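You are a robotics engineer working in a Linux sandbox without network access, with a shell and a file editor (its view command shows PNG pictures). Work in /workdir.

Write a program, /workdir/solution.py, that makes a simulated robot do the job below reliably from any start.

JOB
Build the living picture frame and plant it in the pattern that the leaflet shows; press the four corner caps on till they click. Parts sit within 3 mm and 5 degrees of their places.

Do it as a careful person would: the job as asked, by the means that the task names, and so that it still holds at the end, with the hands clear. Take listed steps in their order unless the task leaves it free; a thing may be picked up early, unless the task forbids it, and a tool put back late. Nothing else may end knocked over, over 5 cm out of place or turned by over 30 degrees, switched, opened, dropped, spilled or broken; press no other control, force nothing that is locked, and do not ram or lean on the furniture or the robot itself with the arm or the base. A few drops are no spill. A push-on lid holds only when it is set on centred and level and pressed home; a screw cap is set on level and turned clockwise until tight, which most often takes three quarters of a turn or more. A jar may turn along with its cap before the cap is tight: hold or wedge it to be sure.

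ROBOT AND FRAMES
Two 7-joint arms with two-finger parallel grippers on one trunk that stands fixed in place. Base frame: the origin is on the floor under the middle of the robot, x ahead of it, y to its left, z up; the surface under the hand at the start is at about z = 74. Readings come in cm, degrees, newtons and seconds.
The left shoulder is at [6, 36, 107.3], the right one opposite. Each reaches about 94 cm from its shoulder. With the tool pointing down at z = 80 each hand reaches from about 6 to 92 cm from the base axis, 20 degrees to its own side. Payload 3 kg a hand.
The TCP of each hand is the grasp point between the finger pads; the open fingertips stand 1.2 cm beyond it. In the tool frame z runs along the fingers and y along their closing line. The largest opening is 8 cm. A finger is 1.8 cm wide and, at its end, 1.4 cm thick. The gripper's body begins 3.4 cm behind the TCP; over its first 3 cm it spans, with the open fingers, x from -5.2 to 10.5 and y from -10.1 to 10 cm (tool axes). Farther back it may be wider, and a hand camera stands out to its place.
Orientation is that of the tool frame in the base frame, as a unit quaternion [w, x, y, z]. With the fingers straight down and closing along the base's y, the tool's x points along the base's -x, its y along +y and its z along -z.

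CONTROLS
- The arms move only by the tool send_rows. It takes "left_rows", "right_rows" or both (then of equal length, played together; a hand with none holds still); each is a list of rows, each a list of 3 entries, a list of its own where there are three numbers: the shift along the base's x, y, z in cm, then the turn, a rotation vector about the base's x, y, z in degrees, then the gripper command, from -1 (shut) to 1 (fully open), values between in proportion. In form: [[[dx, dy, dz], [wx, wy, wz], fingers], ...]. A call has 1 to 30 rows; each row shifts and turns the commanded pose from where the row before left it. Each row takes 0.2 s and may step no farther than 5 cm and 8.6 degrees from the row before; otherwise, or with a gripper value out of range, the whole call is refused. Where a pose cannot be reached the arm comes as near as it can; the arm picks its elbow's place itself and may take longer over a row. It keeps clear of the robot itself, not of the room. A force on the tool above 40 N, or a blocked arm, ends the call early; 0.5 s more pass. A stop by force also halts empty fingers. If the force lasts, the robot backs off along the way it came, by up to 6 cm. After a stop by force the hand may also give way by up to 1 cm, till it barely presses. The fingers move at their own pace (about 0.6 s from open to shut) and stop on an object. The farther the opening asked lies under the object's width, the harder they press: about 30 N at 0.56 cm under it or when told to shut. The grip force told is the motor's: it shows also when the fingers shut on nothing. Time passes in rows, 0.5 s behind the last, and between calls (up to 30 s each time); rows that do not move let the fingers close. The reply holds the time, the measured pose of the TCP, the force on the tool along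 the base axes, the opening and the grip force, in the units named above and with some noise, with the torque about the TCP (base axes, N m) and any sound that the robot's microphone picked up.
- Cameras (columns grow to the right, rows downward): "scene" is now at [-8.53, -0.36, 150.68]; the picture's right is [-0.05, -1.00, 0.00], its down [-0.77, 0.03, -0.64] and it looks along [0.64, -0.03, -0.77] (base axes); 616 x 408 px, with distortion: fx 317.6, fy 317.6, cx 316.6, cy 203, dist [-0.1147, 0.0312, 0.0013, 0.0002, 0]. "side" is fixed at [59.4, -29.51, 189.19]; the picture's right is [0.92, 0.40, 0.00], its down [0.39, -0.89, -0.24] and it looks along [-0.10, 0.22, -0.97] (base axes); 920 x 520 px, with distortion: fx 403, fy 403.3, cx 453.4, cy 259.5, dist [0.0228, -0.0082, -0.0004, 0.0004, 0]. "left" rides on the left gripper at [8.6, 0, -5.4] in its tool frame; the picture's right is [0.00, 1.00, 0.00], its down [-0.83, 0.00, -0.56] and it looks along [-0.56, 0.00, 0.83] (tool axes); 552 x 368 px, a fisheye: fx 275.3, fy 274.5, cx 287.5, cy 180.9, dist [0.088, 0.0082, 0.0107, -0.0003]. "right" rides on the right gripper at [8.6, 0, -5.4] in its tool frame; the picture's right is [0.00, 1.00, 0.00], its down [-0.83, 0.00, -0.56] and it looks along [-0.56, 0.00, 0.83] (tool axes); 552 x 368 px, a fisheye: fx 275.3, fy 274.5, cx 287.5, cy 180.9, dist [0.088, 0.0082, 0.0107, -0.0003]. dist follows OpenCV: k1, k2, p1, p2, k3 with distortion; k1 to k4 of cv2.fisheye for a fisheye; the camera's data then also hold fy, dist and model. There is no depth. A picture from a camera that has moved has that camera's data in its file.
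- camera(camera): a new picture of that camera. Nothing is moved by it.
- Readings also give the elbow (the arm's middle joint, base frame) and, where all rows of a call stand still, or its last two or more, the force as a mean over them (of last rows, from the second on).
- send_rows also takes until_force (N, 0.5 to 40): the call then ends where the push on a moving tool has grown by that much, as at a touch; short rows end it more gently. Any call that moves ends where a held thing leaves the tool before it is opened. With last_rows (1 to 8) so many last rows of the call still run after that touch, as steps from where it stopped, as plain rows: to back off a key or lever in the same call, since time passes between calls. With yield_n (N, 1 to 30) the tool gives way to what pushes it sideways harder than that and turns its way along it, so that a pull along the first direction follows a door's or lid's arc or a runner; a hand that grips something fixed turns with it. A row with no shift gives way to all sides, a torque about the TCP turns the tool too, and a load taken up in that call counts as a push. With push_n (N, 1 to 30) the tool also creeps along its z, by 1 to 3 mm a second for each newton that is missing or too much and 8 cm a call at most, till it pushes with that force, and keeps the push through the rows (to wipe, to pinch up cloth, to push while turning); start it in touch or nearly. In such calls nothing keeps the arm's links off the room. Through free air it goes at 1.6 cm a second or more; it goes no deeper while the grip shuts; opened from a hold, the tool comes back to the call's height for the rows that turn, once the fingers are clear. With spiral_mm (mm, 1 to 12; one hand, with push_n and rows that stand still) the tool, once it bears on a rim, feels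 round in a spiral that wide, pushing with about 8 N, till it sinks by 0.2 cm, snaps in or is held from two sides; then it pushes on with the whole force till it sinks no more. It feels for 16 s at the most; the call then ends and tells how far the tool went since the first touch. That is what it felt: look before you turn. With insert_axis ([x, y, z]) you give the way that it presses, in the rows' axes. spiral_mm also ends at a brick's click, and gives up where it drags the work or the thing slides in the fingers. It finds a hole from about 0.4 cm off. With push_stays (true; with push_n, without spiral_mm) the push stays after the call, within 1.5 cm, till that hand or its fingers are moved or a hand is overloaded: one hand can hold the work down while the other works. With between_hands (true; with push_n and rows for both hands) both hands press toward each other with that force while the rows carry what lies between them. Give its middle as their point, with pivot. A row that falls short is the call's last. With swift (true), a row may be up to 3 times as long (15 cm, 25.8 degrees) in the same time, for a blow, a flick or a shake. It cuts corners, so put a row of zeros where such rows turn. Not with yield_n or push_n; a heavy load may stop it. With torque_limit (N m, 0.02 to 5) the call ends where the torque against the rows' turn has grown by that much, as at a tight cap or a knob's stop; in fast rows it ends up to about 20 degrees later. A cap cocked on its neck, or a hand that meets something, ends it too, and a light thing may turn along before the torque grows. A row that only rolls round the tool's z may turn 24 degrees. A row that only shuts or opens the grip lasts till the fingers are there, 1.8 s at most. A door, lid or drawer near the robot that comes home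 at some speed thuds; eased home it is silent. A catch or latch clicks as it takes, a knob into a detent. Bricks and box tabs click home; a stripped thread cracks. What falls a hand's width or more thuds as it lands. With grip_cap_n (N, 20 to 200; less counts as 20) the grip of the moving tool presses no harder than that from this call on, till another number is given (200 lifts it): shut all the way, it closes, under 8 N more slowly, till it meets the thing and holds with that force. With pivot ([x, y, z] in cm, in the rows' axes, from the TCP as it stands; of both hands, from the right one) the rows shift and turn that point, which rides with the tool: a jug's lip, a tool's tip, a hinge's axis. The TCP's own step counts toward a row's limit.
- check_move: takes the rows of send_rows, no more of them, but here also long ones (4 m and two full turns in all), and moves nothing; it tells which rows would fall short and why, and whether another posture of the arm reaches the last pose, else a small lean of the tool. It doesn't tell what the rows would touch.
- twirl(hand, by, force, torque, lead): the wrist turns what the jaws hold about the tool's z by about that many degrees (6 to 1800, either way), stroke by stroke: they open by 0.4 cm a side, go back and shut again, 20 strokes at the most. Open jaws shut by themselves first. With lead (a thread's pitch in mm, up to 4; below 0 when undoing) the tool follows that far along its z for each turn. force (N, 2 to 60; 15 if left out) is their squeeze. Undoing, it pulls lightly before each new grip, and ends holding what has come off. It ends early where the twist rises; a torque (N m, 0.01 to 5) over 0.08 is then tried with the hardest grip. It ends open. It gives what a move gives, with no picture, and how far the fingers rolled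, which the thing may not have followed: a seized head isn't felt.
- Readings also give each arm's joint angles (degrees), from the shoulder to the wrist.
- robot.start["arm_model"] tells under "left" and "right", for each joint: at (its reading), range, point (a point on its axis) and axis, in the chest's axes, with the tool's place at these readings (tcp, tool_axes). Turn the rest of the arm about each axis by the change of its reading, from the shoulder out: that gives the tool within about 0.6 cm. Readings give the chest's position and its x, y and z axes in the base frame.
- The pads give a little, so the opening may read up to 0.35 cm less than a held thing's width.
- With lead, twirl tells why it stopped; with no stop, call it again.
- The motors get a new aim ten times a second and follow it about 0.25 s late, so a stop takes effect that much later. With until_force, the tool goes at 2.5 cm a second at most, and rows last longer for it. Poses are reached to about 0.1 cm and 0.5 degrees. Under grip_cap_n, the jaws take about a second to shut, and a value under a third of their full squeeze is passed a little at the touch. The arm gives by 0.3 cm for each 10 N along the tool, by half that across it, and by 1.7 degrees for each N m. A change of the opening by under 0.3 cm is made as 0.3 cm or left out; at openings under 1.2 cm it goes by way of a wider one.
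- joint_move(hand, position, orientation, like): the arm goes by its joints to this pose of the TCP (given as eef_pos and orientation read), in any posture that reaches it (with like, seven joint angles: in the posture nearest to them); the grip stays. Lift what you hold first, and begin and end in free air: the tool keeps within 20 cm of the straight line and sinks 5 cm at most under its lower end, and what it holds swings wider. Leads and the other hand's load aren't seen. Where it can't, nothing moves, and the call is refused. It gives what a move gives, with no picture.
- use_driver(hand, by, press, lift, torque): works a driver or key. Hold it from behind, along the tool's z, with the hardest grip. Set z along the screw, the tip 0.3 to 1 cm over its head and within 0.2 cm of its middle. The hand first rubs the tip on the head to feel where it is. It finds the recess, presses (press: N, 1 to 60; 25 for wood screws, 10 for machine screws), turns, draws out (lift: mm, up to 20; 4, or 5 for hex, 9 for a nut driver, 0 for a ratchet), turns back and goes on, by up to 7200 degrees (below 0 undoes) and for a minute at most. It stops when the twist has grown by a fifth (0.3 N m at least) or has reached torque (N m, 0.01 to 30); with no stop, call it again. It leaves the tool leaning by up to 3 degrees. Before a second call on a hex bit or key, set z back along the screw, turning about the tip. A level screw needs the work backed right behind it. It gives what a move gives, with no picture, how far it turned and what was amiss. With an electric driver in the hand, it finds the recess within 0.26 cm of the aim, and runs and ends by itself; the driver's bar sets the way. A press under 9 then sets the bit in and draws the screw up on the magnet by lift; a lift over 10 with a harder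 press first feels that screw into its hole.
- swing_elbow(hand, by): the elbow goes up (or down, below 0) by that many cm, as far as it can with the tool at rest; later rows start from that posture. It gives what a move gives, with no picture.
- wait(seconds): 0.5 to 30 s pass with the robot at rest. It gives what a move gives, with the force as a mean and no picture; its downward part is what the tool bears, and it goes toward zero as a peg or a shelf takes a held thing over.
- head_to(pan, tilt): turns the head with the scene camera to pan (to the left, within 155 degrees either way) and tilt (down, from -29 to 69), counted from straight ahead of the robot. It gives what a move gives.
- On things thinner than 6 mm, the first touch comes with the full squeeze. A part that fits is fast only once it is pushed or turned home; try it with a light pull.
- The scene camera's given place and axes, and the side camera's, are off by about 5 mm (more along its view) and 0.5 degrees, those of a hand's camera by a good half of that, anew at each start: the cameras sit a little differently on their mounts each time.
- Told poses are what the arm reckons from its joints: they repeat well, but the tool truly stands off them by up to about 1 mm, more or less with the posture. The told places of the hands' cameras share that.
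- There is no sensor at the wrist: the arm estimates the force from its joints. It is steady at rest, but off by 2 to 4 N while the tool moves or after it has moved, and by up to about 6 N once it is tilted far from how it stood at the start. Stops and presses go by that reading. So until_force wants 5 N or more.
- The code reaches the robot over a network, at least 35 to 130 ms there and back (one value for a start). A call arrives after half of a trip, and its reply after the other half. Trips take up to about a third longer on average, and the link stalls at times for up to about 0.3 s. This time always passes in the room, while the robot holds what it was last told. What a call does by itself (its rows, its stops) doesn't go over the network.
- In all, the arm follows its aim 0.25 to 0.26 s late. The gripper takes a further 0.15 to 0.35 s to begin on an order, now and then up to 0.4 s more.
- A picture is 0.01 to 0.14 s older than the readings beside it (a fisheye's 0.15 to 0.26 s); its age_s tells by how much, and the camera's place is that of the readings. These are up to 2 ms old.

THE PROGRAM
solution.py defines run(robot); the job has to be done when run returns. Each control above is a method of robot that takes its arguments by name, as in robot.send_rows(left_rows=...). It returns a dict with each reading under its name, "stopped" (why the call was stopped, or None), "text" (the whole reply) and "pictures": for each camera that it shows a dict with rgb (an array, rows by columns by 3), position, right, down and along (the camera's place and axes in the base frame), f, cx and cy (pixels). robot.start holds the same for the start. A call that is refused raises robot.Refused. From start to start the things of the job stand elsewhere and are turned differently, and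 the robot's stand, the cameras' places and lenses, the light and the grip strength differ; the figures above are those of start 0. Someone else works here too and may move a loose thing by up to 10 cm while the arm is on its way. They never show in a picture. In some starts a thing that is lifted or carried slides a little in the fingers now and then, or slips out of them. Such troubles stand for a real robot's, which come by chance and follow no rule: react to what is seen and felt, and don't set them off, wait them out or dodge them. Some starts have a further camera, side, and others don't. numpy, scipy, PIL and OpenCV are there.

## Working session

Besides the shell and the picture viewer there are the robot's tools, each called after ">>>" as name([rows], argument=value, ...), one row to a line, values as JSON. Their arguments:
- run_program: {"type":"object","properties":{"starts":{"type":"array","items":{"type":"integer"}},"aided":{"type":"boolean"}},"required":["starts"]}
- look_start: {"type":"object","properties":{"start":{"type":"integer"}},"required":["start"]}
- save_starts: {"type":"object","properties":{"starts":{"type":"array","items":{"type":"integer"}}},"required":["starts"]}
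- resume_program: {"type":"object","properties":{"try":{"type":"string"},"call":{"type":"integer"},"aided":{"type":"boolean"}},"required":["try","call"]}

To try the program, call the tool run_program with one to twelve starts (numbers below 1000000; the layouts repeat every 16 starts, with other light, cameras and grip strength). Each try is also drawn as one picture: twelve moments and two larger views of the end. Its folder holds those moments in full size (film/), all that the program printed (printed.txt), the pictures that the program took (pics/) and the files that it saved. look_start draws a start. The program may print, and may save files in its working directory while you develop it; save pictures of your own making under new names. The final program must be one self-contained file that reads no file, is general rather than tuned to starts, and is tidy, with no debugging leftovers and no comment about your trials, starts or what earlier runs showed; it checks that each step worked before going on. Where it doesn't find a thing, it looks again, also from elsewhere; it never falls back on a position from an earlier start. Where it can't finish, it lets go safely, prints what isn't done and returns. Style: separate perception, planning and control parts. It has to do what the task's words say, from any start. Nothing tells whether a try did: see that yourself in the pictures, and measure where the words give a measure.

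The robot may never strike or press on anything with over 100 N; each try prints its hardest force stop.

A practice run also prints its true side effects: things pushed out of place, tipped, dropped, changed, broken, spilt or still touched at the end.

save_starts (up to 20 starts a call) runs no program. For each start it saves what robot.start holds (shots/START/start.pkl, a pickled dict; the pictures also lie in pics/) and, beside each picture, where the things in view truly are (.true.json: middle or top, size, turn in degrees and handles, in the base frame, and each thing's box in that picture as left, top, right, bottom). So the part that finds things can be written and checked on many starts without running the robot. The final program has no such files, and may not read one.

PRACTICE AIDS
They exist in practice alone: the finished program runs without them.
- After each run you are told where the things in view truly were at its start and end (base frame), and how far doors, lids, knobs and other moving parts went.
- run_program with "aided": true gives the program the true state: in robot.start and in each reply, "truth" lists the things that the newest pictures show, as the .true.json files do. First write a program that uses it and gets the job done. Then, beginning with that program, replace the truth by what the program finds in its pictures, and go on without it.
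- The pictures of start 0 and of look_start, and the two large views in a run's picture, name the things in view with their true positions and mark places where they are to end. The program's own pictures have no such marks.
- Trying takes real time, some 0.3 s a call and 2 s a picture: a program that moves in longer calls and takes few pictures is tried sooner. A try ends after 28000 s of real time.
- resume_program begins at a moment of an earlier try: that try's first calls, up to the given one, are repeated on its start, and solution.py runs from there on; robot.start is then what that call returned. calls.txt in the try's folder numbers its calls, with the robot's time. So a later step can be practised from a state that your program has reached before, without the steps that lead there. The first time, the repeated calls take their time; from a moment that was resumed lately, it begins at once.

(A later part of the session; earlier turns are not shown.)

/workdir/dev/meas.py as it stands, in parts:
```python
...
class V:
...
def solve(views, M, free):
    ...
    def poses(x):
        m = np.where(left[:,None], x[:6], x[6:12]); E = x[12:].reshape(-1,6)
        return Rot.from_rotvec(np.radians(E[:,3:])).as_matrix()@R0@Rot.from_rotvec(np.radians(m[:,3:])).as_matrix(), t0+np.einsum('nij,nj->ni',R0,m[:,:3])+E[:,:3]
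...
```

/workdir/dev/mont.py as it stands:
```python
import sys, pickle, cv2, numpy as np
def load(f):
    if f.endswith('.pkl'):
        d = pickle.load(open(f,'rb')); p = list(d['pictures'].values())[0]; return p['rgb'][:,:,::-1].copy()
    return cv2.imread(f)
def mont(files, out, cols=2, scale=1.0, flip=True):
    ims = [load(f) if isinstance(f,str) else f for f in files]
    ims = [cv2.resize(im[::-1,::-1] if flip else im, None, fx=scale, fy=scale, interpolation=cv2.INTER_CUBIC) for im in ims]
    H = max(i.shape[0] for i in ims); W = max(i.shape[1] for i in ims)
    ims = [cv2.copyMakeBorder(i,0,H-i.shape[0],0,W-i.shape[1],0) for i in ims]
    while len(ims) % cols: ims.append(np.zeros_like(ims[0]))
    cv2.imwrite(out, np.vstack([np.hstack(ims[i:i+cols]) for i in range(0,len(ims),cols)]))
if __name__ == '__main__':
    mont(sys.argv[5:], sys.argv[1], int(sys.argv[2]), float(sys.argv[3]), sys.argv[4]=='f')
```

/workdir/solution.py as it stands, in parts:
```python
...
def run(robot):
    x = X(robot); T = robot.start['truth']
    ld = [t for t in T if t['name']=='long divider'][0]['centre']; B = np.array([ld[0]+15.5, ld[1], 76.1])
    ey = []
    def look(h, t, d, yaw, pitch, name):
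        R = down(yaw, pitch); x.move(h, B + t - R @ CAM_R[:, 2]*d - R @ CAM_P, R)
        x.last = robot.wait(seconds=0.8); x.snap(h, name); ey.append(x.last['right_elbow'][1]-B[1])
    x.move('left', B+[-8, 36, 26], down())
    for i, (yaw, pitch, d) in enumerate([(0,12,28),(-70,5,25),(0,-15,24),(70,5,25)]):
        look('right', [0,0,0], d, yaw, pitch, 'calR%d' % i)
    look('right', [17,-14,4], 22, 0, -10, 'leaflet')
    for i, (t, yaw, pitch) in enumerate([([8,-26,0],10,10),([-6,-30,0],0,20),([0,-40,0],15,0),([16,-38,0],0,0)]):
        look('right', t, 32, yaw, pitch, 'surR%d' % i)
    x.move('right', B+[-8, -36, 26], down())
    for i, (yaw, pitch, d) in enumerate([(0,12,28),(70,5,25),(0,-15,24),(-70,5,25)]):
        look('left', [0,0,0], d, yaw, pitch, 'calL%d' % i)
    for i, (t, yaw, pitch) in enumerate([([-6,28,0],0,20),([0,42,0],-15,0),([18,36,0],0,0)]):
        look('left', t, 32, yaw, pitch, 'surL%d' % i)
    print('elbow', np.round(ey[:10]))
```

View /workdir/pics/a.png

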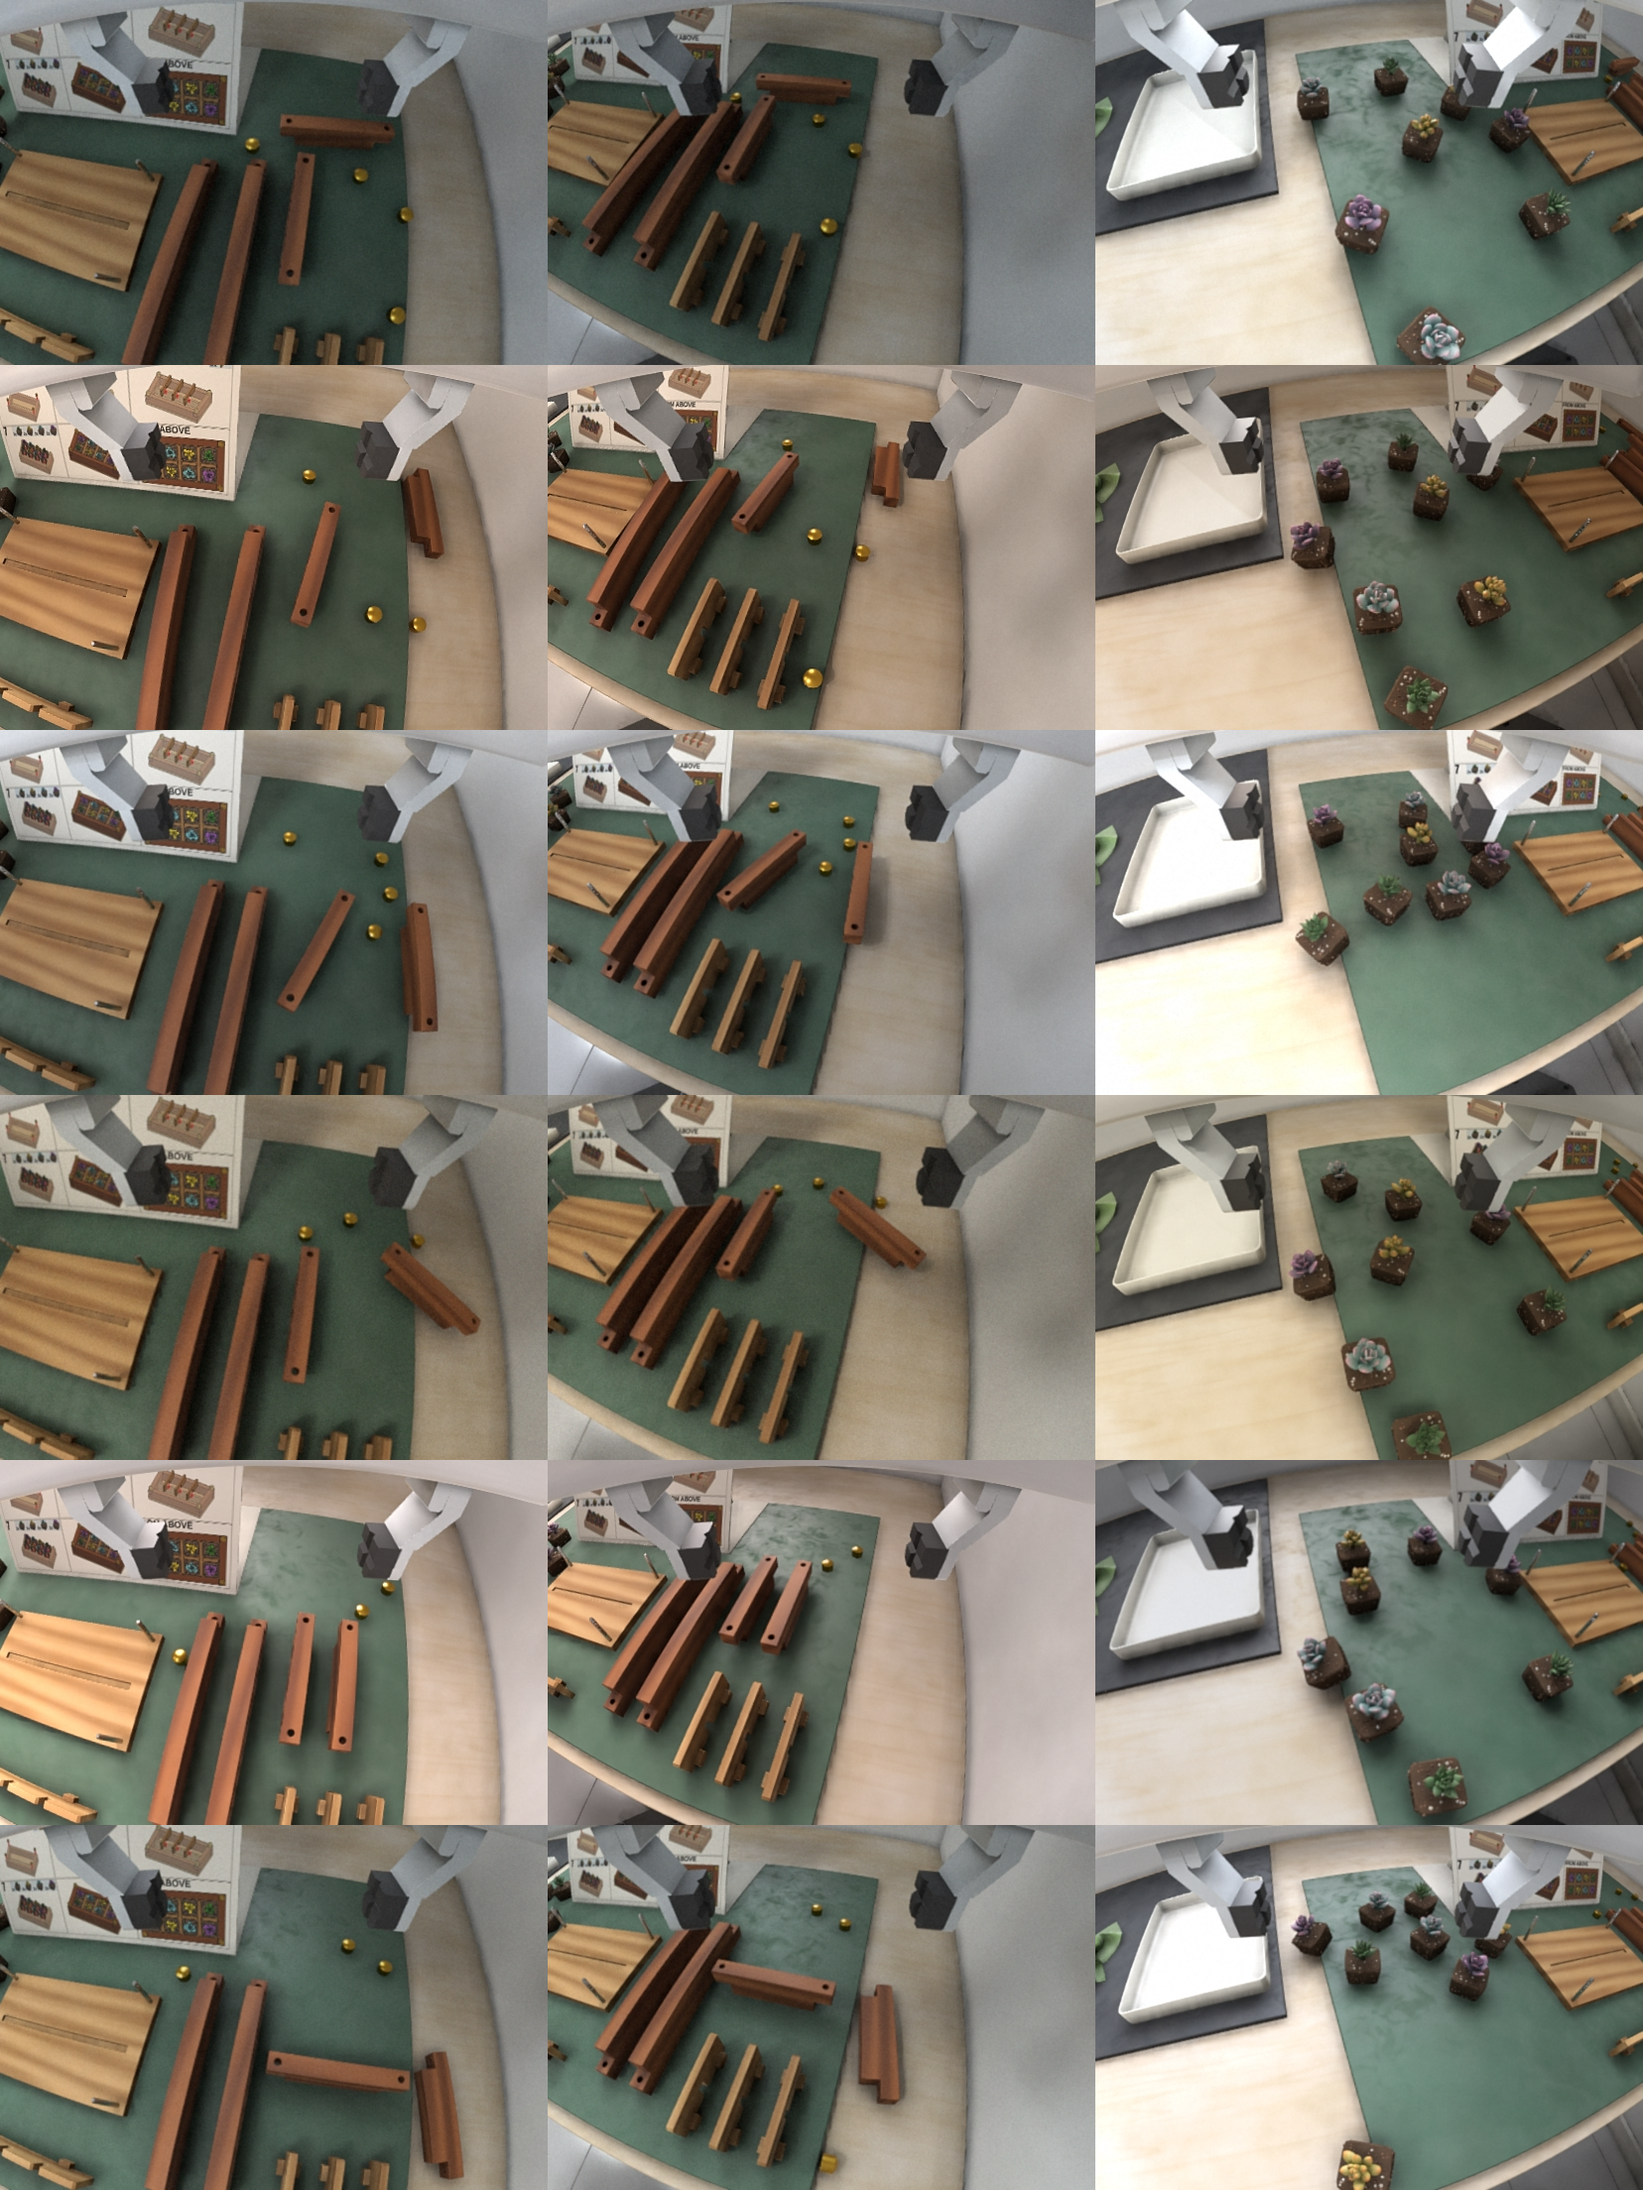

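```bash
mkdir -p /workdir/src && cd /workdir
cat > src/10_geometry.py <<'EOF'
"""Builds the living picture frame and plants it in the pattern of the leaflet.

The file has five parts: geometry, the kit's models, perception, planning and
control; the job itself comes last. Lengths are in cm, angles in degrees, and a
pose is a 4 x 4 matrix in the robot's base frame unless it says otherwise.
"""
import itertools
from dataclasses import dataclass, field
from functools import cached_property

import cv2
import numpy as np
from scipy.optimize import linear_sum_assignment
from scipy.spatial.transform import Rotation

# ======================================================================
# Geometry
# ======================================================================

X, Y, Z = np.eye(3)


def unit(vectors):
    return vectors / np.maximum(np.linalg.norm(vectors, axis=-1, keepdims=True), 1e-9)


def make_pose(axes=np.eye(3), place=(0.0, 0.0, 0.0)):
    pose = np.eye(4)
    pose[:3, :3], pose[:3, 3] = axes, place
    return pose


def shift(*place):
    return make_pose(place=np.ravel(place))


def turn(axis, degrees):
    return make_pose(Rotation.from_rotvec(unit(np.asarray(axis, float)) * degrees, degrees=True).as_matrix())


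def small_motion(step):
    """The pose for three shifts followed by a rotation vector."""
    return make_pose(Rotation.from_rotvec(step[3:], degrees=True).as_matrix(), step[:3])


def rotation_vector(pose):
    return Rotation.from_matrix(pose[..., :3, :3]).as_rotvec(degrees=True)


def inverse(pose):
    return np.linalg.inv(pose)


def carry(pose, points):
    return points @ pose[:3, :3].T + pose[:3, 3]


def angle_between(a, b):
    return np.degrees(np.arccos(np.clip(np.sum(unit(a) * unit(b), axis=-1), -1.0, 1.0)))


def swing(source, target):
    """The least turn that takes one direction into another."""
    axis = np.cross(source, target)
    return turn(axis if np.linalg.norm(axis) > 1e-6 else X, angle_between(source, target))


def turned_in_place(pose, rotation):
    return make_pose(rotation[:3, :3] @ pose[:3, :3], pose[:3, 3])


def distance(a, b):
    return float(np.linalg.norm(a[:3, 3] - b[:3, 3]))


class Boxes:
    """A set of oriented boxes, the stand-in for anything solid."""

    def __init__(self, poses=(), halves=()):
        self.poses = np.reshape(np.asarray(poses, float), (-1, 4, 4))
        self.halves = np.reshape(np.asarray(halves, float), (-1, 3))

    @classmethod
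    def spanning(cls, *spans):
        """Boxes along the axes, each given as (x0, x1, y0, y1, z0, z1)."""
        spans = np.reshape(spans, (-1, 3, 2))
        return cls([shift(span.mean(1)) for span in spans], np.abs(np.diff(spans)) / 2)

    @classmethod
    def union(cls, sets):
        return sum(sets, cls())

    def __add__(self, other):
        return Boxes(np.concatenate([self.poses, other.poses]), np.concatenate([self.halves, other.halves]))

    def moved(self, pose):
        return Boxes(pose @ self.poses, self.halves)

    def grown(self, margin):
        return Boxes(self.poses, np.maximum(self.halves + margin, 0.01))

    def near(self, point, radius):
        keep = np.linalg.norm(np.maximum(np.abs(self.local(point[None])[:, 0]) - self.halves, 0), axis=1) < radius
        return Boxes(self.poses[keep], self.halves[keep])

    def local(self, points):
        """The points in every box's own frame: boxes x points x 3."""
        return (points[None] - self.poses[:, None, :3, 3]) @ self.poses[:, :3, :3]

    def corners(self):
        signs = np.array(list(itertools.product((-1, 1), repeat=3)))
        return (signs * self.halves[:, None]) @ self.poses[:, :3, :3].transpose(0, 2, 1) + self.poses[:, None, :3, 3]

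    def contain(self, points):
        inside = np.zeros(len(points), bool)
        for pose, half in zip(self.poses, self.halves):
            inside |= (np.abs((points - pose[:3, 3]) @ pose[:3, :3]) < half).all(1)
        return inside

    def hide(self, eye, points):
        """For each point, whether a box lies between it and the eye."""
        start = self.local(eye[None])
        ray = self.local(points) - start
        ray[np.abs(ray) < 1e-9] = 1e-9
        middle, spread = -start / ray, self.halves[:, None] / np.abs(ray)
        enter, leave = (middle - spread).max(2), (middle + spread).min(2)
        return ((enter < leave) & (enter < 1) & (leave > 0)).any(0)

    def clearance(self, others, poses, enough=2.0):
        """The gap to the other boxes for each pose of these (below 0: they overlap)."""
        result = np.full(len(poses), enough)
        for own, half in zip(self.poses, self.halves):
            placed = poses @ own
            offsets = others.local(placed[:, :3, 3])
            apart = np.linalg.norm(np.maximum(np.abs(offsets) - others.halves[:, None], 0), axis=2)
            box, row = np.nonzero(apart < np.linalg.norm(half) + enough)
            axes = others.poses[box, :3, :3].transpose(0, 2, 1) @ placed[row, :3, :3]
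            np.minimum.at(result, row, separation(others.halves[box], half, axes, offsets[box, row]))
        return result


def separation(half_a, half_b, axes, offset):
    """The widest gap along any separating axis; box b has these axes and this offset in box a's frame."""
    own = np.broadcast_to(np.eye(3), axes.shape)
    theirs = axes.transpose(0, 2, 1)
    crossed = np.cross(own[:, :, None], theirs[:, None]).reshape(-1, 9, 3)
    tests = unit(np.concatenate([own, theirs, crossed], axis=1))
    gaps = np.abs(tests @ offset[:, :, None])[..., 0] - (np.abs(tests) @ half_a[:, :, None])[..., 0]
    gaps -= np.abs(tests @ axes) @ half_b
    return np.where(np.linalg.norm(tests, axis=2) > 0.5, gaps, -np.inf).max(1)
EOF
cat > src/20_kit.py <<'EOF'
# ======================================================================
# The kit, the workplace and the hand
# ======================================================================

PIN_X, PIN_Y, PIN_HEIGHT = 6.4, 12.2, 4.95
BOARD_THICKNESS, GROOVE_DEPTH, FRAME_HEIGHT, CELL_PITCH = 1.2, 0.4, 4.0, 5.8
MAT_THICKNESS = 0.9
LEAFLET_SIZE = (42.0, 29.7)


def outline_edges(rings, spacing):
    """Samples the edges of the solid that these closed rings span.

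    Each row holds a point, the edge's direction and the normals of the two faces that meet there.
    """
    rings = np.asarray(rings, float)
    ahead = np.roll(rings, -1, axis=1)
    axis = unit(np.cross(rings[0], ahead[0]).sum(0))
    if axis @ (rings[-1] - rings[0]).mean(0) < 0:
        return outline_edges(rings[::-1], spacing)
    walls = unit(np.cross(ahead[:-1] - rings[:-1] + ahead[1:] - rings[1:], rings[1:] - rings[:-1]))
    lid = np.broadcast_to(axis, walls[:1].shape)
    faces = np.concatenate([-lid, walls, lid])
    edges = [(rings, ahead, faces[:-1], faces[1:]), (rings[:-1], rings[1:], walls, np.roll(walls, 1, axis=1))]
    rows = []
    for group in edges:
        for start, end, first, second in zip(*(part.reshape(-1, 3) for part in group)):
            count = max(1, round(np.linalg.norm(end - start) / spacing))
            rows += [(start + (end - start) * (i + 0.5) / count, unit(end - start), first, second)
                     for i in range(count)]
    return np.array(rows)


def marking_edges(ring, normal, spacing):
    """Samples a closed line that lies in a face, such as the rim of a hole."""
    rows = []
    for start, end in zip(ring, np.roll(ring, -1, axis=0)):
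        count = max(1, round(np.linalg.norm(end - start) / spacing))
        rows += [(start + (end - start) * (i + 0.5) / count, unit(end - start), normal, normal) for i in range(count)]
    return np.array(rows)


def circle(radius, x, y, z, count=16):
    angles = np.arange(count) * 2 * np.pi / count
    return np.stack([x + radius * np.cos(angles), y + radius * np.sin(angles), np.full(count, z)], axis=1)


def rectangle(half_x, half_y, z):
    return np.array([(-half_x, -half_y, z), (half_x, -half_y, z), (half_x, half_y, z), (-half_x, half_y, z)])


def rounded_square(half, radius, z):
    angles = np.radians([quarter * 90 + step * 30 for quarter in range(4) for step in range(4)])
    centres = np.repeat([(1, 1), (-1, 1), (-1, -1), (1, -1)], 4, axis=0) * (half - radius)
    return np.c_[centres + radius * np.c_[np.cos(angles), np.sin(angles)], np.full(16, z)]


def slat_edges(half_profile, thickness, holes=()):
    """A slat along x, from the half of its side view at positive x, listed from the bottom up."""
    profile = list(half_profile) + [(-x, z) for x, z in reversed(half_profile)]
    rings = [[(x, y, z) for x, z in profile] for y in (-thickness / 2, thickness / 2)]
    rims = [marking_edges(circle(0.39, side * x, 0, z, 12), Z * facing, 1.0)
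            for x, z, facing in holes for side in (-1, 1)]
    return np.concatenate([outline_edges(rings, 0.45), *rims])


@dataclass(eq=False)
class Kind:
    """A sort of part. Its frame has x along its length and z up, as it sits in the finished picture."""
    name: str
    material: str
    count: int
    edges: np.ndarray
    body: Boxes
    symmetry: int = 2
    rounding: float = 0.0
    crown: Boxes = field(default_factory=Boxes)

    @cached_property
    def solid(self):
        return self.body + self.crown

    @cached_property
    def half(self):
        return np.abs(self.edges[:, 0]).max((0,))

    @cached_property
    def core(self):
        """Boxes that lie inside the body and may hide its edges."""
        return self.body.grown(-0.13) if self.is_slat else Boxes()

    @property
    def is_slat(self):
        return self.symmetry == 2

    @cached_property
    def twins(self):
        """The turns that leave the part looking the same."""
        return np.array([turn(Z, 360 * k / self.symmetry) for k in range(self.symmetry)])


def notch(middle):
    return [(middle + 0.65, 1.9), (middle + 0.45, 1.7), (middle + 0.45, 0.2),
            (middle - 0.45, 0.2), (middle - 0.45, 1.7), (middle - 0.65, 1.9)]


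LONG_SIDE = Kind(
    "long side", "red", 2,
    slat_edges([(13.2, -2), (13.2, 0), (11.2, 0), (11.2, 2)], 2.0, [(PIN_Y, 0, 1), (PIN_Y, -2, -1)]),
    Boxes.spanning((-13.2, 13.2, -1, 1, -2, 0), (-11.2, 11.2, -1, 1, -2, 2)), rounding=0.1)
SHORT_SIDE = Kind(
    "short side", "red", 2,
    slat_edges([(5.4, -2), (5.4, 0), (7.4, 0), (7.4, 2)], 2.0, [(PIN_X, 2, 1), (PIN_X, 0, -1)]),
    Boxes.spanning((-7.4, 7.4, -1, 1, 0, 2), (-5.4, 5.4, -1, 1, -2, 2)), rounding=0.1)
LONG_DIVIDER = Kind(
    "long divider", "pale", 1,
    slat_edges([(11.05, -1.9), (11.15, -1.8), (11.15, 1.65), (10.9, 1.9), *notch(CELL_PITCH), *notch(0)[:3]], 0.8),
    Boxes.spanning((-11.15, 11.15, -0.4, 0.4, -1.9, 0.2),
                   *[(side * a, side * b, -0.4, 0.4, -1.9, 1.9) for a, b in ((0.45, 5.35), (6.25, 11.15))
                     for side in (-1, 1)]))
SHORT_DIVIDER = Kind(
    "short divider", "pale", 3,
    slat_edges([(0.45, 0), (0.45, -1.5), (0.65, -1.7), (5.15, -1.7), (5.3, -1.55), (5.3, 1.45), (5.05, 1.7)], 0.8),
    Boxes.spanning((-5.3, 5.3, -0.4, 0.4, 0, 1.7), *[(side * 0.45, side * 5.3, -0.4, 0.4, -1.7, 1.7) for side in (-1, 1)]))
CAP = Kind(
    "cap", "brass", 4,
    outline_edges([circle(0.85, 0, 0, z, 24) for z in (-0.65, 0.65)], 0.25),
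    Boxes([turn(Z, angle) for angle in (0, 60, 120)], [(0.85, 0.42, 0.65)] * 3), symmetry=24)
PLUG = Kind(
    "plug", "soil", 8,
    outline_edges([rounded_square(*ring) for ring in ((1.95, 0.5, -1.5), (2.25, 0.6, 1.2), (2.12, 0.55, 1.5))], 0.3),
    Boxes.spanning((-2.22, 2.22, -1.85, 1.85, -1.45, 1.5), (-1.85, 1.85, -2.22, 2.22, -1.45, 1.5)), symmetry=4,
    crown=Boxes([shift(0, 0, 3.35) @ turn(Z, angle) for angle in (0, 60, 120)], [(1.7, 0.95, 1.1)] * 3)
    + Boxes.spanning((-0.5, 0.5, -0.5, 0.5, 1.5, 2.5)))
KINDS = (LONG_SIDE, SHORT_SIDE, CAP, LONG_DIVIDER, SHORT_DIVIDER, PLUG)

# The board's frame lies in the middle of its top, with x towards the leaflet and y to the left.
PINS = [(x * PIN_X, y * PIN_Y) for x in (1, -1) for y in (1, -1)]
BOARD = Kind(
    "base board", "pale", 1,
    np.concatenate([outline_edges([rectangle(7.4, 13.2, z) for z in (-BOARD_THICKNESS, 0)], 0.5),
                    marking_edges(rectangle(0.45, 11.2, 0), Z, 0.7)]),
    Boxes.spanning((-7.4, 7.4, -13.2, 13.2, -BOARD_THICKNESS, 0)),
    crown=Boxes.spanning(*[(x - 0.3, x + 0.3, y - 0.3, y + 0.3, 0, PIN_HEIGHT) for x, y in PINS]))

# The hand in the tool's frame.
FINGERTIP = 1.2
CAMERA_MOUNT = make_pose(np.array([(0, 1, 0), (-0.8274, 0, -0.5616), (-0.5616, 0, 0.8274)]).T, (8.6, 0, -5.4))
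POINTING_DOWN = turn(Y, 180)
PALM = Boxes.spanning((-2.3, 2.3, -10.2, 10.2, -7.0, -3.4), (-3.2, 3.2, -10.4, 10.4, -11.5, -6.5),
                      (-5.2, -2.0, -1.9, 1.9, -8.1, -4.2))
CAMERA_BODY = Boxes.spanning((7.3, 11.3, -1.7, 1.7, -8.4, -4.6), (3.0, 8.0, -1.0, 1.0, -10.0, -6.3))
WRIST = Boxes.spanning((-6.5, 6.5, -8.5, 8.5, -15.0, -10.5), (-5.5, 5.5, -5.5, 5.5, -29.0, -15.0))


def fingers(opening):
    inner = opening / 2
    one = Boxes.spanning((-0.9, 0.9, inner, inner + 1.45, -0.8, FINGERTIP),
                         (-1.05, 1.05, inner + 1.0, inner + 2.65, -3.5, -2.3))
    one += Boxes([shift(0, inner + 1.65, -1.45) @ turn(X, 35)], [(1.0, 0.36, 1.1)])
    return one + one.moved(turn(Z, 180))


def hand_boxes(opening):
    return fingers(opening) + PALM + CAMERA_BODY + WRIST
EOF
cat > src/30_views.py <<'EOF'
# ======================================================================
# Perception: pictures
# ======================================================================


class Eye:
    """What is known of one camera: how it really sits on its mount, and how it renders colours."""

    def __init__(self):
        self.correction = np.eye(4)
        self.mat_tint = None
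        self.wood_tint = None


class View:
    """One picture. For a hand's camera it also keeps the tool's pose and the fingers' opening."""

    def __init__(self, picture, eye, tool_place=None, opening=8.0):
        self.rgb = np.asarray(picture["rgb"])
        self.eye = eye
        self.focal = np.array([picture["f"], picture.get("fy", picture["f"])], float)
        self.centre = np.array([picture["cx"], picture["cy"]], float)
        self.distortion = np.r_[picture.get("dist", ()), np.zeros(5)][:5]
        self.fisheye = picture.get("model") == "fisheye"
        axes = Rotation.from_matrix(np.array([picture[name] for name in ("right", "down", "along")]).T).as_matrix()
        self.told = make_pose(axes, picture["position"])
        self.tool, self.cover = None, Boxes()
        if tool_place is not None:
            self.tool = make_pose((self.told @ inverse(CAMERA_MOUNT))[:3, :3], tool_place)
            self.told = self.tool @ CAMERA_MOUNT
            self.cover = (fingers(opening).grown(0.15) + PALM.grown(0.3)).moved(self.tool)

    @property
    def pose(self):
        return self.told @ self.eye.correction

    def lens(self, points):
        """Pixels of points that are given in the camera's frame."""
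        k = self.distortion
        if self.fisheye:
            radius = np.hypot(points[..., 0], points[..., 1]) + 1e-9
            angle = np.minimum(np.arctan2(radius, points[..., 2]), 1.6)
            square = angle * angle
            scale = angle * (1 + square * (k[0] + square * (k[1] + square * (k[2] + square * k[3])))) / radius
            return points[..., :2] * scale[..., None] * self.focal + self.centre
        x, y = np.moveaxis(points[..., :2] / np.maximum(points[..., 2:], 1e-3), -1, 0)
        square = np.minimum(x * x + y * y, 2.0)
        scale = 1 + square * (k[0] + square * (k[1] + square * k[4]))
        bent = (x * scale + 2 * k[2] * x * y + k[3] * (square + 2 * x * x),
                y * scale + k[2] * (square + 2 * y * y) + 2 * k[3] * x * y)
        return np.stack(bent, axis=-1) * self.focal + self.centre

    def project(self, points):
        return self.lens(carry(inverse(self.pose), points))

    def frames(self, pixels, border=2):
        return ((pixels >= border) & (pixels <= np.array(self.rgb.shape[1::-1]) - 1 - border)).all(-1)

    def shows(self, points, blockers=Boxes()):
        return self.frames(self.project(points)) & ~(self.cover + blockers).hide(self.pose[:3, 3], points)

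    def smooth(self, sigma):
        return cv2.GaussianBlur(self.rgb.astype(np.float32), (0, 0), sigma)

    @cached_property
    def sharp(self):
        return self.smooth(0.7)

    @cached_property
    def tint(self):
        return tint_of(self.smooth(0.9))

    @cached_property
    def grain(self):
        """How steep a change in brightness the picture's noise alone makes."""
        return float(np.median(np.linalg.norm(np.diff(self.sharp[::4], axis=1), axis=2)))


def tint_of(rgb):
    """Log of red over green and of blue over green: a colour, whatever its brightness."""
    logs = np.log(rgb + 4.0)
    return np.stack([logs[..., 0] - logs[..., 1], logs[..., 2] - logs[..., 1]], axis=-1)


def sample(image, pixels):
    """The image's values at these pixels, of any shape."""
    flat = pixels.reshape(-1, 2).astype(np.float32)
    padded = np.zeros((-(-len(flat) // 1024) * 1024 or 1024, 2), np.float32)
    padded[:len(flat)] = np.clip(flat, -1e4, 1e4)
    values = cv2.remap(image, padded.reshape(-1, 1024, 2), None, cv2.INTER_LINEAR, borderMode=cv2.BORDER_REPLICATE)
    return values.reshape(len(padded), -1)[:len(flat)].reshape(pixels.shape[:-1] + image.shape[2:])


def plane_grid(pose, half_x, half_y, step):
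    """Points of the pose's x-y plane; rows run along x and columns along y."""
    x, y = np.meshgrid(np.arange(-half_x, half_x + 1e-6, step), np.arange(-half_y, half_y + 1e-6, step), indexing="ij")
    return carry(pose, np.stack([x, y, np.zeros_like(x)], axis=-1))
EOF
cat > src/35_fit.py <<'EOF'
# ======================================================================
# Perception: fitting a model to the edges in pictures
# ======================================================================

EDGE_NOISE = 1.5                                             # pixels
POSTURE_NOISE = np.array([0.03, 0.03, 0.03, 0.06, 0.06, 0.06])   # of a camera's told pose
MOUNT_NOISE = np.array([0.3, 0.3, 0.7, 0.35, 0.35, 0.35])
SEARCH_STEP = 0.5                                            # pixels


class Trace:
    """The edges of a model that one view should show, and where that view has them."""

    def __init__(self, kind, pose, view, blockers):
        points, directions, first, second = kind.edges.transpose(1, 0, 2)
        eye = carry(inverse(pose), view.pose[:3, 3])
        rays = unit(points - eye)
        facing = np.stack([-(first * rays).sum(1), -(second * rays).sum(1)])
        outline = (facing.max(0) > 0) & (facing.min(0) <= 0)
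        bend = (first * second).sum(1)
        marking = (bend > 0.999) & (facing.min(0) > 0.25)
        crease = (bend < 0.75) & (facing.min(0) > 0.12)
        across = unit(np.cross(directions, rays))
        across *= np.where((across * (first + second)).sum(1) < 0, -1, 1)[:, None]
        points = points + kind.rounding * (np.where(outline[:, None], across, unit(first + second))
                                           - (first + second) / (1 + bend)[:, None]) * ~marking[:, None]
        keep = np.flatnonzero(outline | marking | crease)
        own = (kind.core + kind.crown.grown(0.15)).moved(pose)
        keep = keep[view.shows(carry(pose, points[keep]), blockers + own)]
        self.kind, self.view, self.points = kind, view, points[keep]
        self.outline, self.marking = outline[keep], marking[keep]
        self.pixels = view.project(carry(pose, self.points))
        along = unit(view.project(carry(pose, self.points + 0.01 * directions[keep])) - self.pixels)
        outward = view.project(carry(pose, self.points + 0.01 * across[keep])) - self.pixels
        self.normals = along[:, ::-1] * (1, -1)
        self.normals *= np.where((self.normals * outward).sum(1) < 0, -1, 1)[:, None]
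        self.offsets = self.weights = np.zeros(len(keep))

    def profiles(self, image, offsets):
        along = self.normals[:, ::-1] * (1, -1)
        lines = self.pixels[:, None] + offsets[:, None] * self.normals[:, None]
        return sum(sample(image, lines + side * along[:, None]) for side in (-1.0, 0.0, 1.0)) / 3

    def take_peaks(self, strength, offsets, reach):
        """Keeps the strongest peak of each line, nearer ones preferred."""
        inner = strength[:, 1:-1]
        peaks = (inner >= strength[:, :-2]) & (inner > strength[:, 2:])
        merit = peaks * inner * np.exp(-0.5 * (offsets[1:-1] / (0.7 * reach)) ** 2)
        rows, best = np.arange(len(merit)), merit.argmax(1) + 1
        left, top, right = (strength[rows, best + side] for side in (-1, 0, 1))
        between = np.clip(0.5 * (left - right) / np.minimum(left - 2 * top + right, -1e-9), -1, 1)
        self.offsets = offsets[best] + between * (offsets[1] - offsets[0])
        return np.where(merit.max(1) > 0, top, 0.0)

    def find_edges(self, reach):
        """Looks along each normal for a step in colour."""
        offsets = np.arange(-reach - 1.5, reach + 1.6, SEARCH_STEP)
        colours = self.profiles(self.view.sharp, offsets)
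        steps = colours[:, 2:] - colours[:, :-2]
        grey = steps.mean(2, keepdims=True)
        strength = np.linalg.norm(grey + 2.0 * (steps - grey), axis=2)
        top = self.take_peaks(strength, offsets[1:-1], reach)
        floor = 1.5 * self.view.grain + 0.8
        self.weights = np.clip(top / floor - 1, 0, 1) * np.where(self.outline | self.marking, 1.0, 0.5)

    def find_borders(self, reach):
        """Looks along each outline's normal for the place where the part's material ends."""
        offsets = np.arange(-reach - 4.0, reach + 4.1, 1.0)
        share = self.profiles(self.view.material(self.kind.material), offsets)
        kernel = np.array([[1, 1, 1, 0, -1, -1, -1]], np.float32) / 3
        strength = cv2.filter2D(share, -1, kernel)[:, 3:-3] if len(share) else share[:, 3:-3]
        self.weights = np.clip(2 * self.take_peaks(strength, offsets[3:-3], reach) - 0.4, 0, 1) * self.outline

    def linearise(self, pose, camera):
        """Misfits in pixels, and how they change with small motions of the model and of the camera."""
        relative = inverse(camera) @ pose
        points = carry(relative, self.points)
        pixels = self.view.lens(points + np.array([np.zeros(3), X, Y, Z])[:, None] * 1e-3)
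        slope = ((pixels[1:] - pixels[0]) * self.normals).sum(2).T / 1e-3
        misfit = ((pixels[0] - self.pixels) * self.normals).sum(1) - self.offsets
        own = slope @ relative[:3, :3]
        return (misfit, np.c_[own, np.radians(np.cross(self.points, own))],
                -np.c_[slope, np.radians(np.cross(points, slope))])


def fit_pose(kind, guess, views, spread, borders=(), edges=(3.0, 1.5), blockers=Boxes(), calibrate=False):
    """Refines a pose, first on the material's borders and then on edges, within the reaches given in pixels.

    The spread tells how far the guess may be off along and about the model's own axes. With calibrate,
    the mount of the views' camera is corrected as well.
    """
    count = 12 + 6 * len(views)
    eye = views[0].eye
    noise = np.r_[spread, MOUNT_NOISE if calibrate else np.full(6, 1e-4), np.tile(POSTURE_NOISE, len(views))]
    state = np.zeros(count)
    if calibrate:
        state[6:12] = np.r_[eye.correction[:3, 3], rotation_vector(eye.correction)]
    pose = guess
    for finder, reach in [(Trace.find_borders, r) for r in borders] + [(Trace.find_edges, r) for r in edges]:
        traces = [Trace(kind, pose, view, blockers) for view in views]
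        for trace in traces:
            finder(trace, reach)
        for tolerance in (reach, 0.6 * reach, 0.4 * reach):
            normal, pull = np.diag(noise ** -2.0), -state / noise ** 2
            for index, trace in enumerate(traces):
                own = np.arange(6) + 12 + 6 * index
                misfit, by_model, by_camera = trace.linearise(pose, trace.view.pose @ small_motion(state[own]))
                weights = trace.weights / (1 + (misfit / tolerance) ** 2) ** 2 / EDGE_NOISE ** 2
                rows, columns = np.c_[by_model, by_camera, by_camera], np.r_[:12, own]
                normal[np.ix_(columns, columns)] += rows.T @ (rows * weights[:, None])
                pull[columns] -= rows.T @ (weights * misfit)
            step = np.linalg.solve(normal, pull)
            state += step
            pose = pose @ small_motion(step[:6])
            if calibrate:
                eye.correction = small_motion(state[6:12])
    return pose


def edge_support(kind, pose, view, blockers=Boxes()):
    """The share of the model's visible outline and markings that the picture confirms, and their number."""
    trace = Trace(kind, pose, view, blockers)
    trace.find_edges(2.5)
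    counted = trace.outline | trace.marking
    hits = trace.weights * np.exp(-0.5 * (trace.offsets / 1.2) ** 2)
    return float(hits[counted].sum() / max(counted.sum(), 1)), int(counted.sum())
EOF
cat > dev/build.py <<'EOF'
import glob, sys
def source(extra=()):
    return '\n\n'.join(open(f).read() for f in sorted(glob.glob('/workdir/src/*.py')) + list(extra))
if __name__ == '__main__':
    s = source(sys.argv[1:]); compile(s, 'solution.py', 'exec'); open('/workdir/solution.py', 'w').write(s); print(len(s.splitlines()), 'lines')
EOF
cat > dev/env.py <<'EOF'
import os
os.environ['OMP_NUM_THREADS']='1'; os.environ['OPENBLAS_NUM_THREADS']='1'
import sys, glob, pickle, json, time
sys.path.insert(0,'/workdir/dev')
for _f in sorted(glob.glob('/workdir/src/*.py')): exec(compile(open(_f).read(), _f, 'exec'), globals())
from mont import mont
np.set_printoptions(precision=2, suppress=True, linewidth=190)
def load_view(f, eyes):
    d = pickle.load(open(f,'rb')); h,p = list(d['pictures'].items())[0]
    if h=='scene': return View(p, eyes.setdefault(h,Eye()))
    return View(p, eyes.setdefault(h,Eye()), d['last'][h+'_eef_pos'], d['last'][h+'_grip_width'])
def truth(s): return json.load(open(f'/workdir/shots/{s%16}/pics/000_scene.true.json'))['things']
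def true_board(s):
    c=[t for t in truth(s) if t['name']=='long divider'][0]['centre']; return shift(c[0]+15.5,c[1],76.1)
def draw(view, items, scale=2, blockers=None, gamma=0.75):
    im = cv2.resize((255*(view.rgb[:,:,::-1]/255.)**gamma).astype(np.uint8),None,fx=scale,fy=scale,interpolation=cv2.INTER_CUBIC)
    for kind,pose in items:
        t = Trace(kind,pose,view,blockers or Boxes())
        for p,o in zip(t.pixels,t.outline): cv2.circle(im,tuple(np.round((p+.5)*scale-.5).astype(int).tolist()),1,(255,0,255) if o else (255,255,0),-1)
    return im
def six(p): return np.r_[p[:3,3], rotation_vector(p)]
STARTS=[17,18,19,20,21,25,27,30,31]
EOF
cat > dev/t1.py <<'EOF'
from env import *
out={}
for s in STARTS:
    eyes={}
    for h in 'RL':
        V=[load_view(f'runs/008_start{s}/cal{h}{i}.pkl',eyes) for i in range(4)]; t=time.time()
        b=fit_pose(BOARD,true_board(s),V,[.5,.5,.5,.05,.05,1],edges=(14,10,7,5,3,2,1.5,1.5),calibrate=True)
        print(s,h,six(inverse(true_board(s))@b),six(V[0].eye.correction),np.array([edge_support(BOARD,b,v)[0] for v in V]),'%.2f %.2f'%(time.time()-t,V[0].grain))
        out[s,h]=(b,V[0].eye.correction)
        if s==17 and h=='R': mont([draw(v,[(BOARD,b)],1.5) for v in V],'pics/a.png',2,1,True)
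pickle.dump(out,open('dev/cal.pkl','wb'))
EOF
python3 dev/t1.py
```

```text
17 R [-0.03  0.   -0.   -0.    0.02 -0.12] [ 0.14 -0.05 -0.77 -0.19  0.07 -0.08] [0.84 0.97 0.96 0.98] 0.08 1.78
17 L [-0.03 -0.07  1.53 -0.    0.02 -0.05] [-0.22  0.66 -0.78 -0.32 -0.1   0.06] [0.72 0.81 0.52 0.82] 0.08 1.43
18 R [ 0.09 -0.01  1.49  0.    0.02 -0.05] [ 0.06  0.65 -1.29 -0.32  0.02 -0.02] [0.79 0.81 0.57 0.84] 0.08 1.58
18 L [ 0.   -0.04  1.46 -0.01  0.02 -0.27] [-0.    0.4  -2.14 -0.08  0.18  0.15] [0.77 0.84 0.49 0.85] 0.08 1.93
19 R [ 0.07  0.04  1.51 -0.01  0.01  0.16] [-0.04  0.69 -1.71 -0.44  0.07  0.13] [0.78 0.86 0.53 0.85] 0.08 1.45
19 L [-0.01  0.03  0.08 -0.    0.01 -0.02] [-0.05 -0.18 -0.67 -0.33 -0.03  0.02] [0.88 0.98 0.96 0.99] 0.07 1.14
20 R [ 0.04  0.02  0.12  0.    0.01 -0.18] [ 0.2  -0.13 -0.73 -0.05  0.05 -0.11] [0.86 0.98 0.97 0.98] 0.08 1.49
20 L [ 0.03  0.03  0.12 -0.01  0.02 -0.05] [ 0.03 -0.07 -0.51 -0.06  0.08 -0.02] [0.84 0.98 0.98 0.98] 0.07 1.40
21 R [ 0.05  0.05  1.38  0.    0.01 -0.17] [ 0.13  0.69 -1.43 -0.32 -0.05  0.05] [0.82 0.82 0.5  0.82] 0.07 1.14
21 L [ 0.05  0.09  1.54  0.01  0.01 -0.33] [-0.01  0.69 -1.8  -0.45 -0.08  0.05] [0.73 0.81 0.53 0.8 ] 0.07 0.98
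25 R [-0.04 -0.06  1.39 -0.01  0.02 -0.36] [ 0.34  0.6  -1.09 -0.15  0.13  0.13] [0.82 0.79 0.51 0.81] 0.07 1.95
25 L [-0.03  0.03  1.33 -0.    0.02  0.01] [ 0.15  0.66 -1.56 -0.28  0.05  0.22] [0.78 0.85 0.51 0.85] 0.07 1.03
27 R [ 0.13  0.06  1.3   0.    0.01 -0.29] [ 0.19  0.67 -1.9  -0.18  0.12  0.07] [0.8  0.86 0.55 0.87] 0.08 1.25
27 L [ 0.07  0.02  1.46 -0.    0.02  0.18] [-0.07  0.61 -0.68 -0.18  0.19  0.13] [0.8  0.85 0.55 0.84] 0.08 1.24
30 R [ 0.06  0.02  1.61 -0.    0.02 -0.  ] [ 0.13  0.46 -1.39 -0.08 -0.07  0.09] [0.72 0.86 0.54 0.85] 0.08 1.65
30 L [ 0.06  0.    1.5  -0.    0.02  0.01] [ 0.21  0.5  -1.96 -0.14  0.1   0.07] [0.74 0.84 0.55 0.85] 0.07 1.17
31 R [ 0.1  -0.01  1.42 -0.    0.01 -0.34] [-0.06  0.66 -1.38 -0.23  0.04  0.06] [0.74 0.82 0.52 0.81] 0.07 1.11
31 L [ 0.07  0.06  1.54  0.01  0.02 -0.17] [ 0.28  0.54 -1.44 -0.42 -0.05  0.  ] [0.7  0.82 0.55 0.82] 0.07 1.79
```

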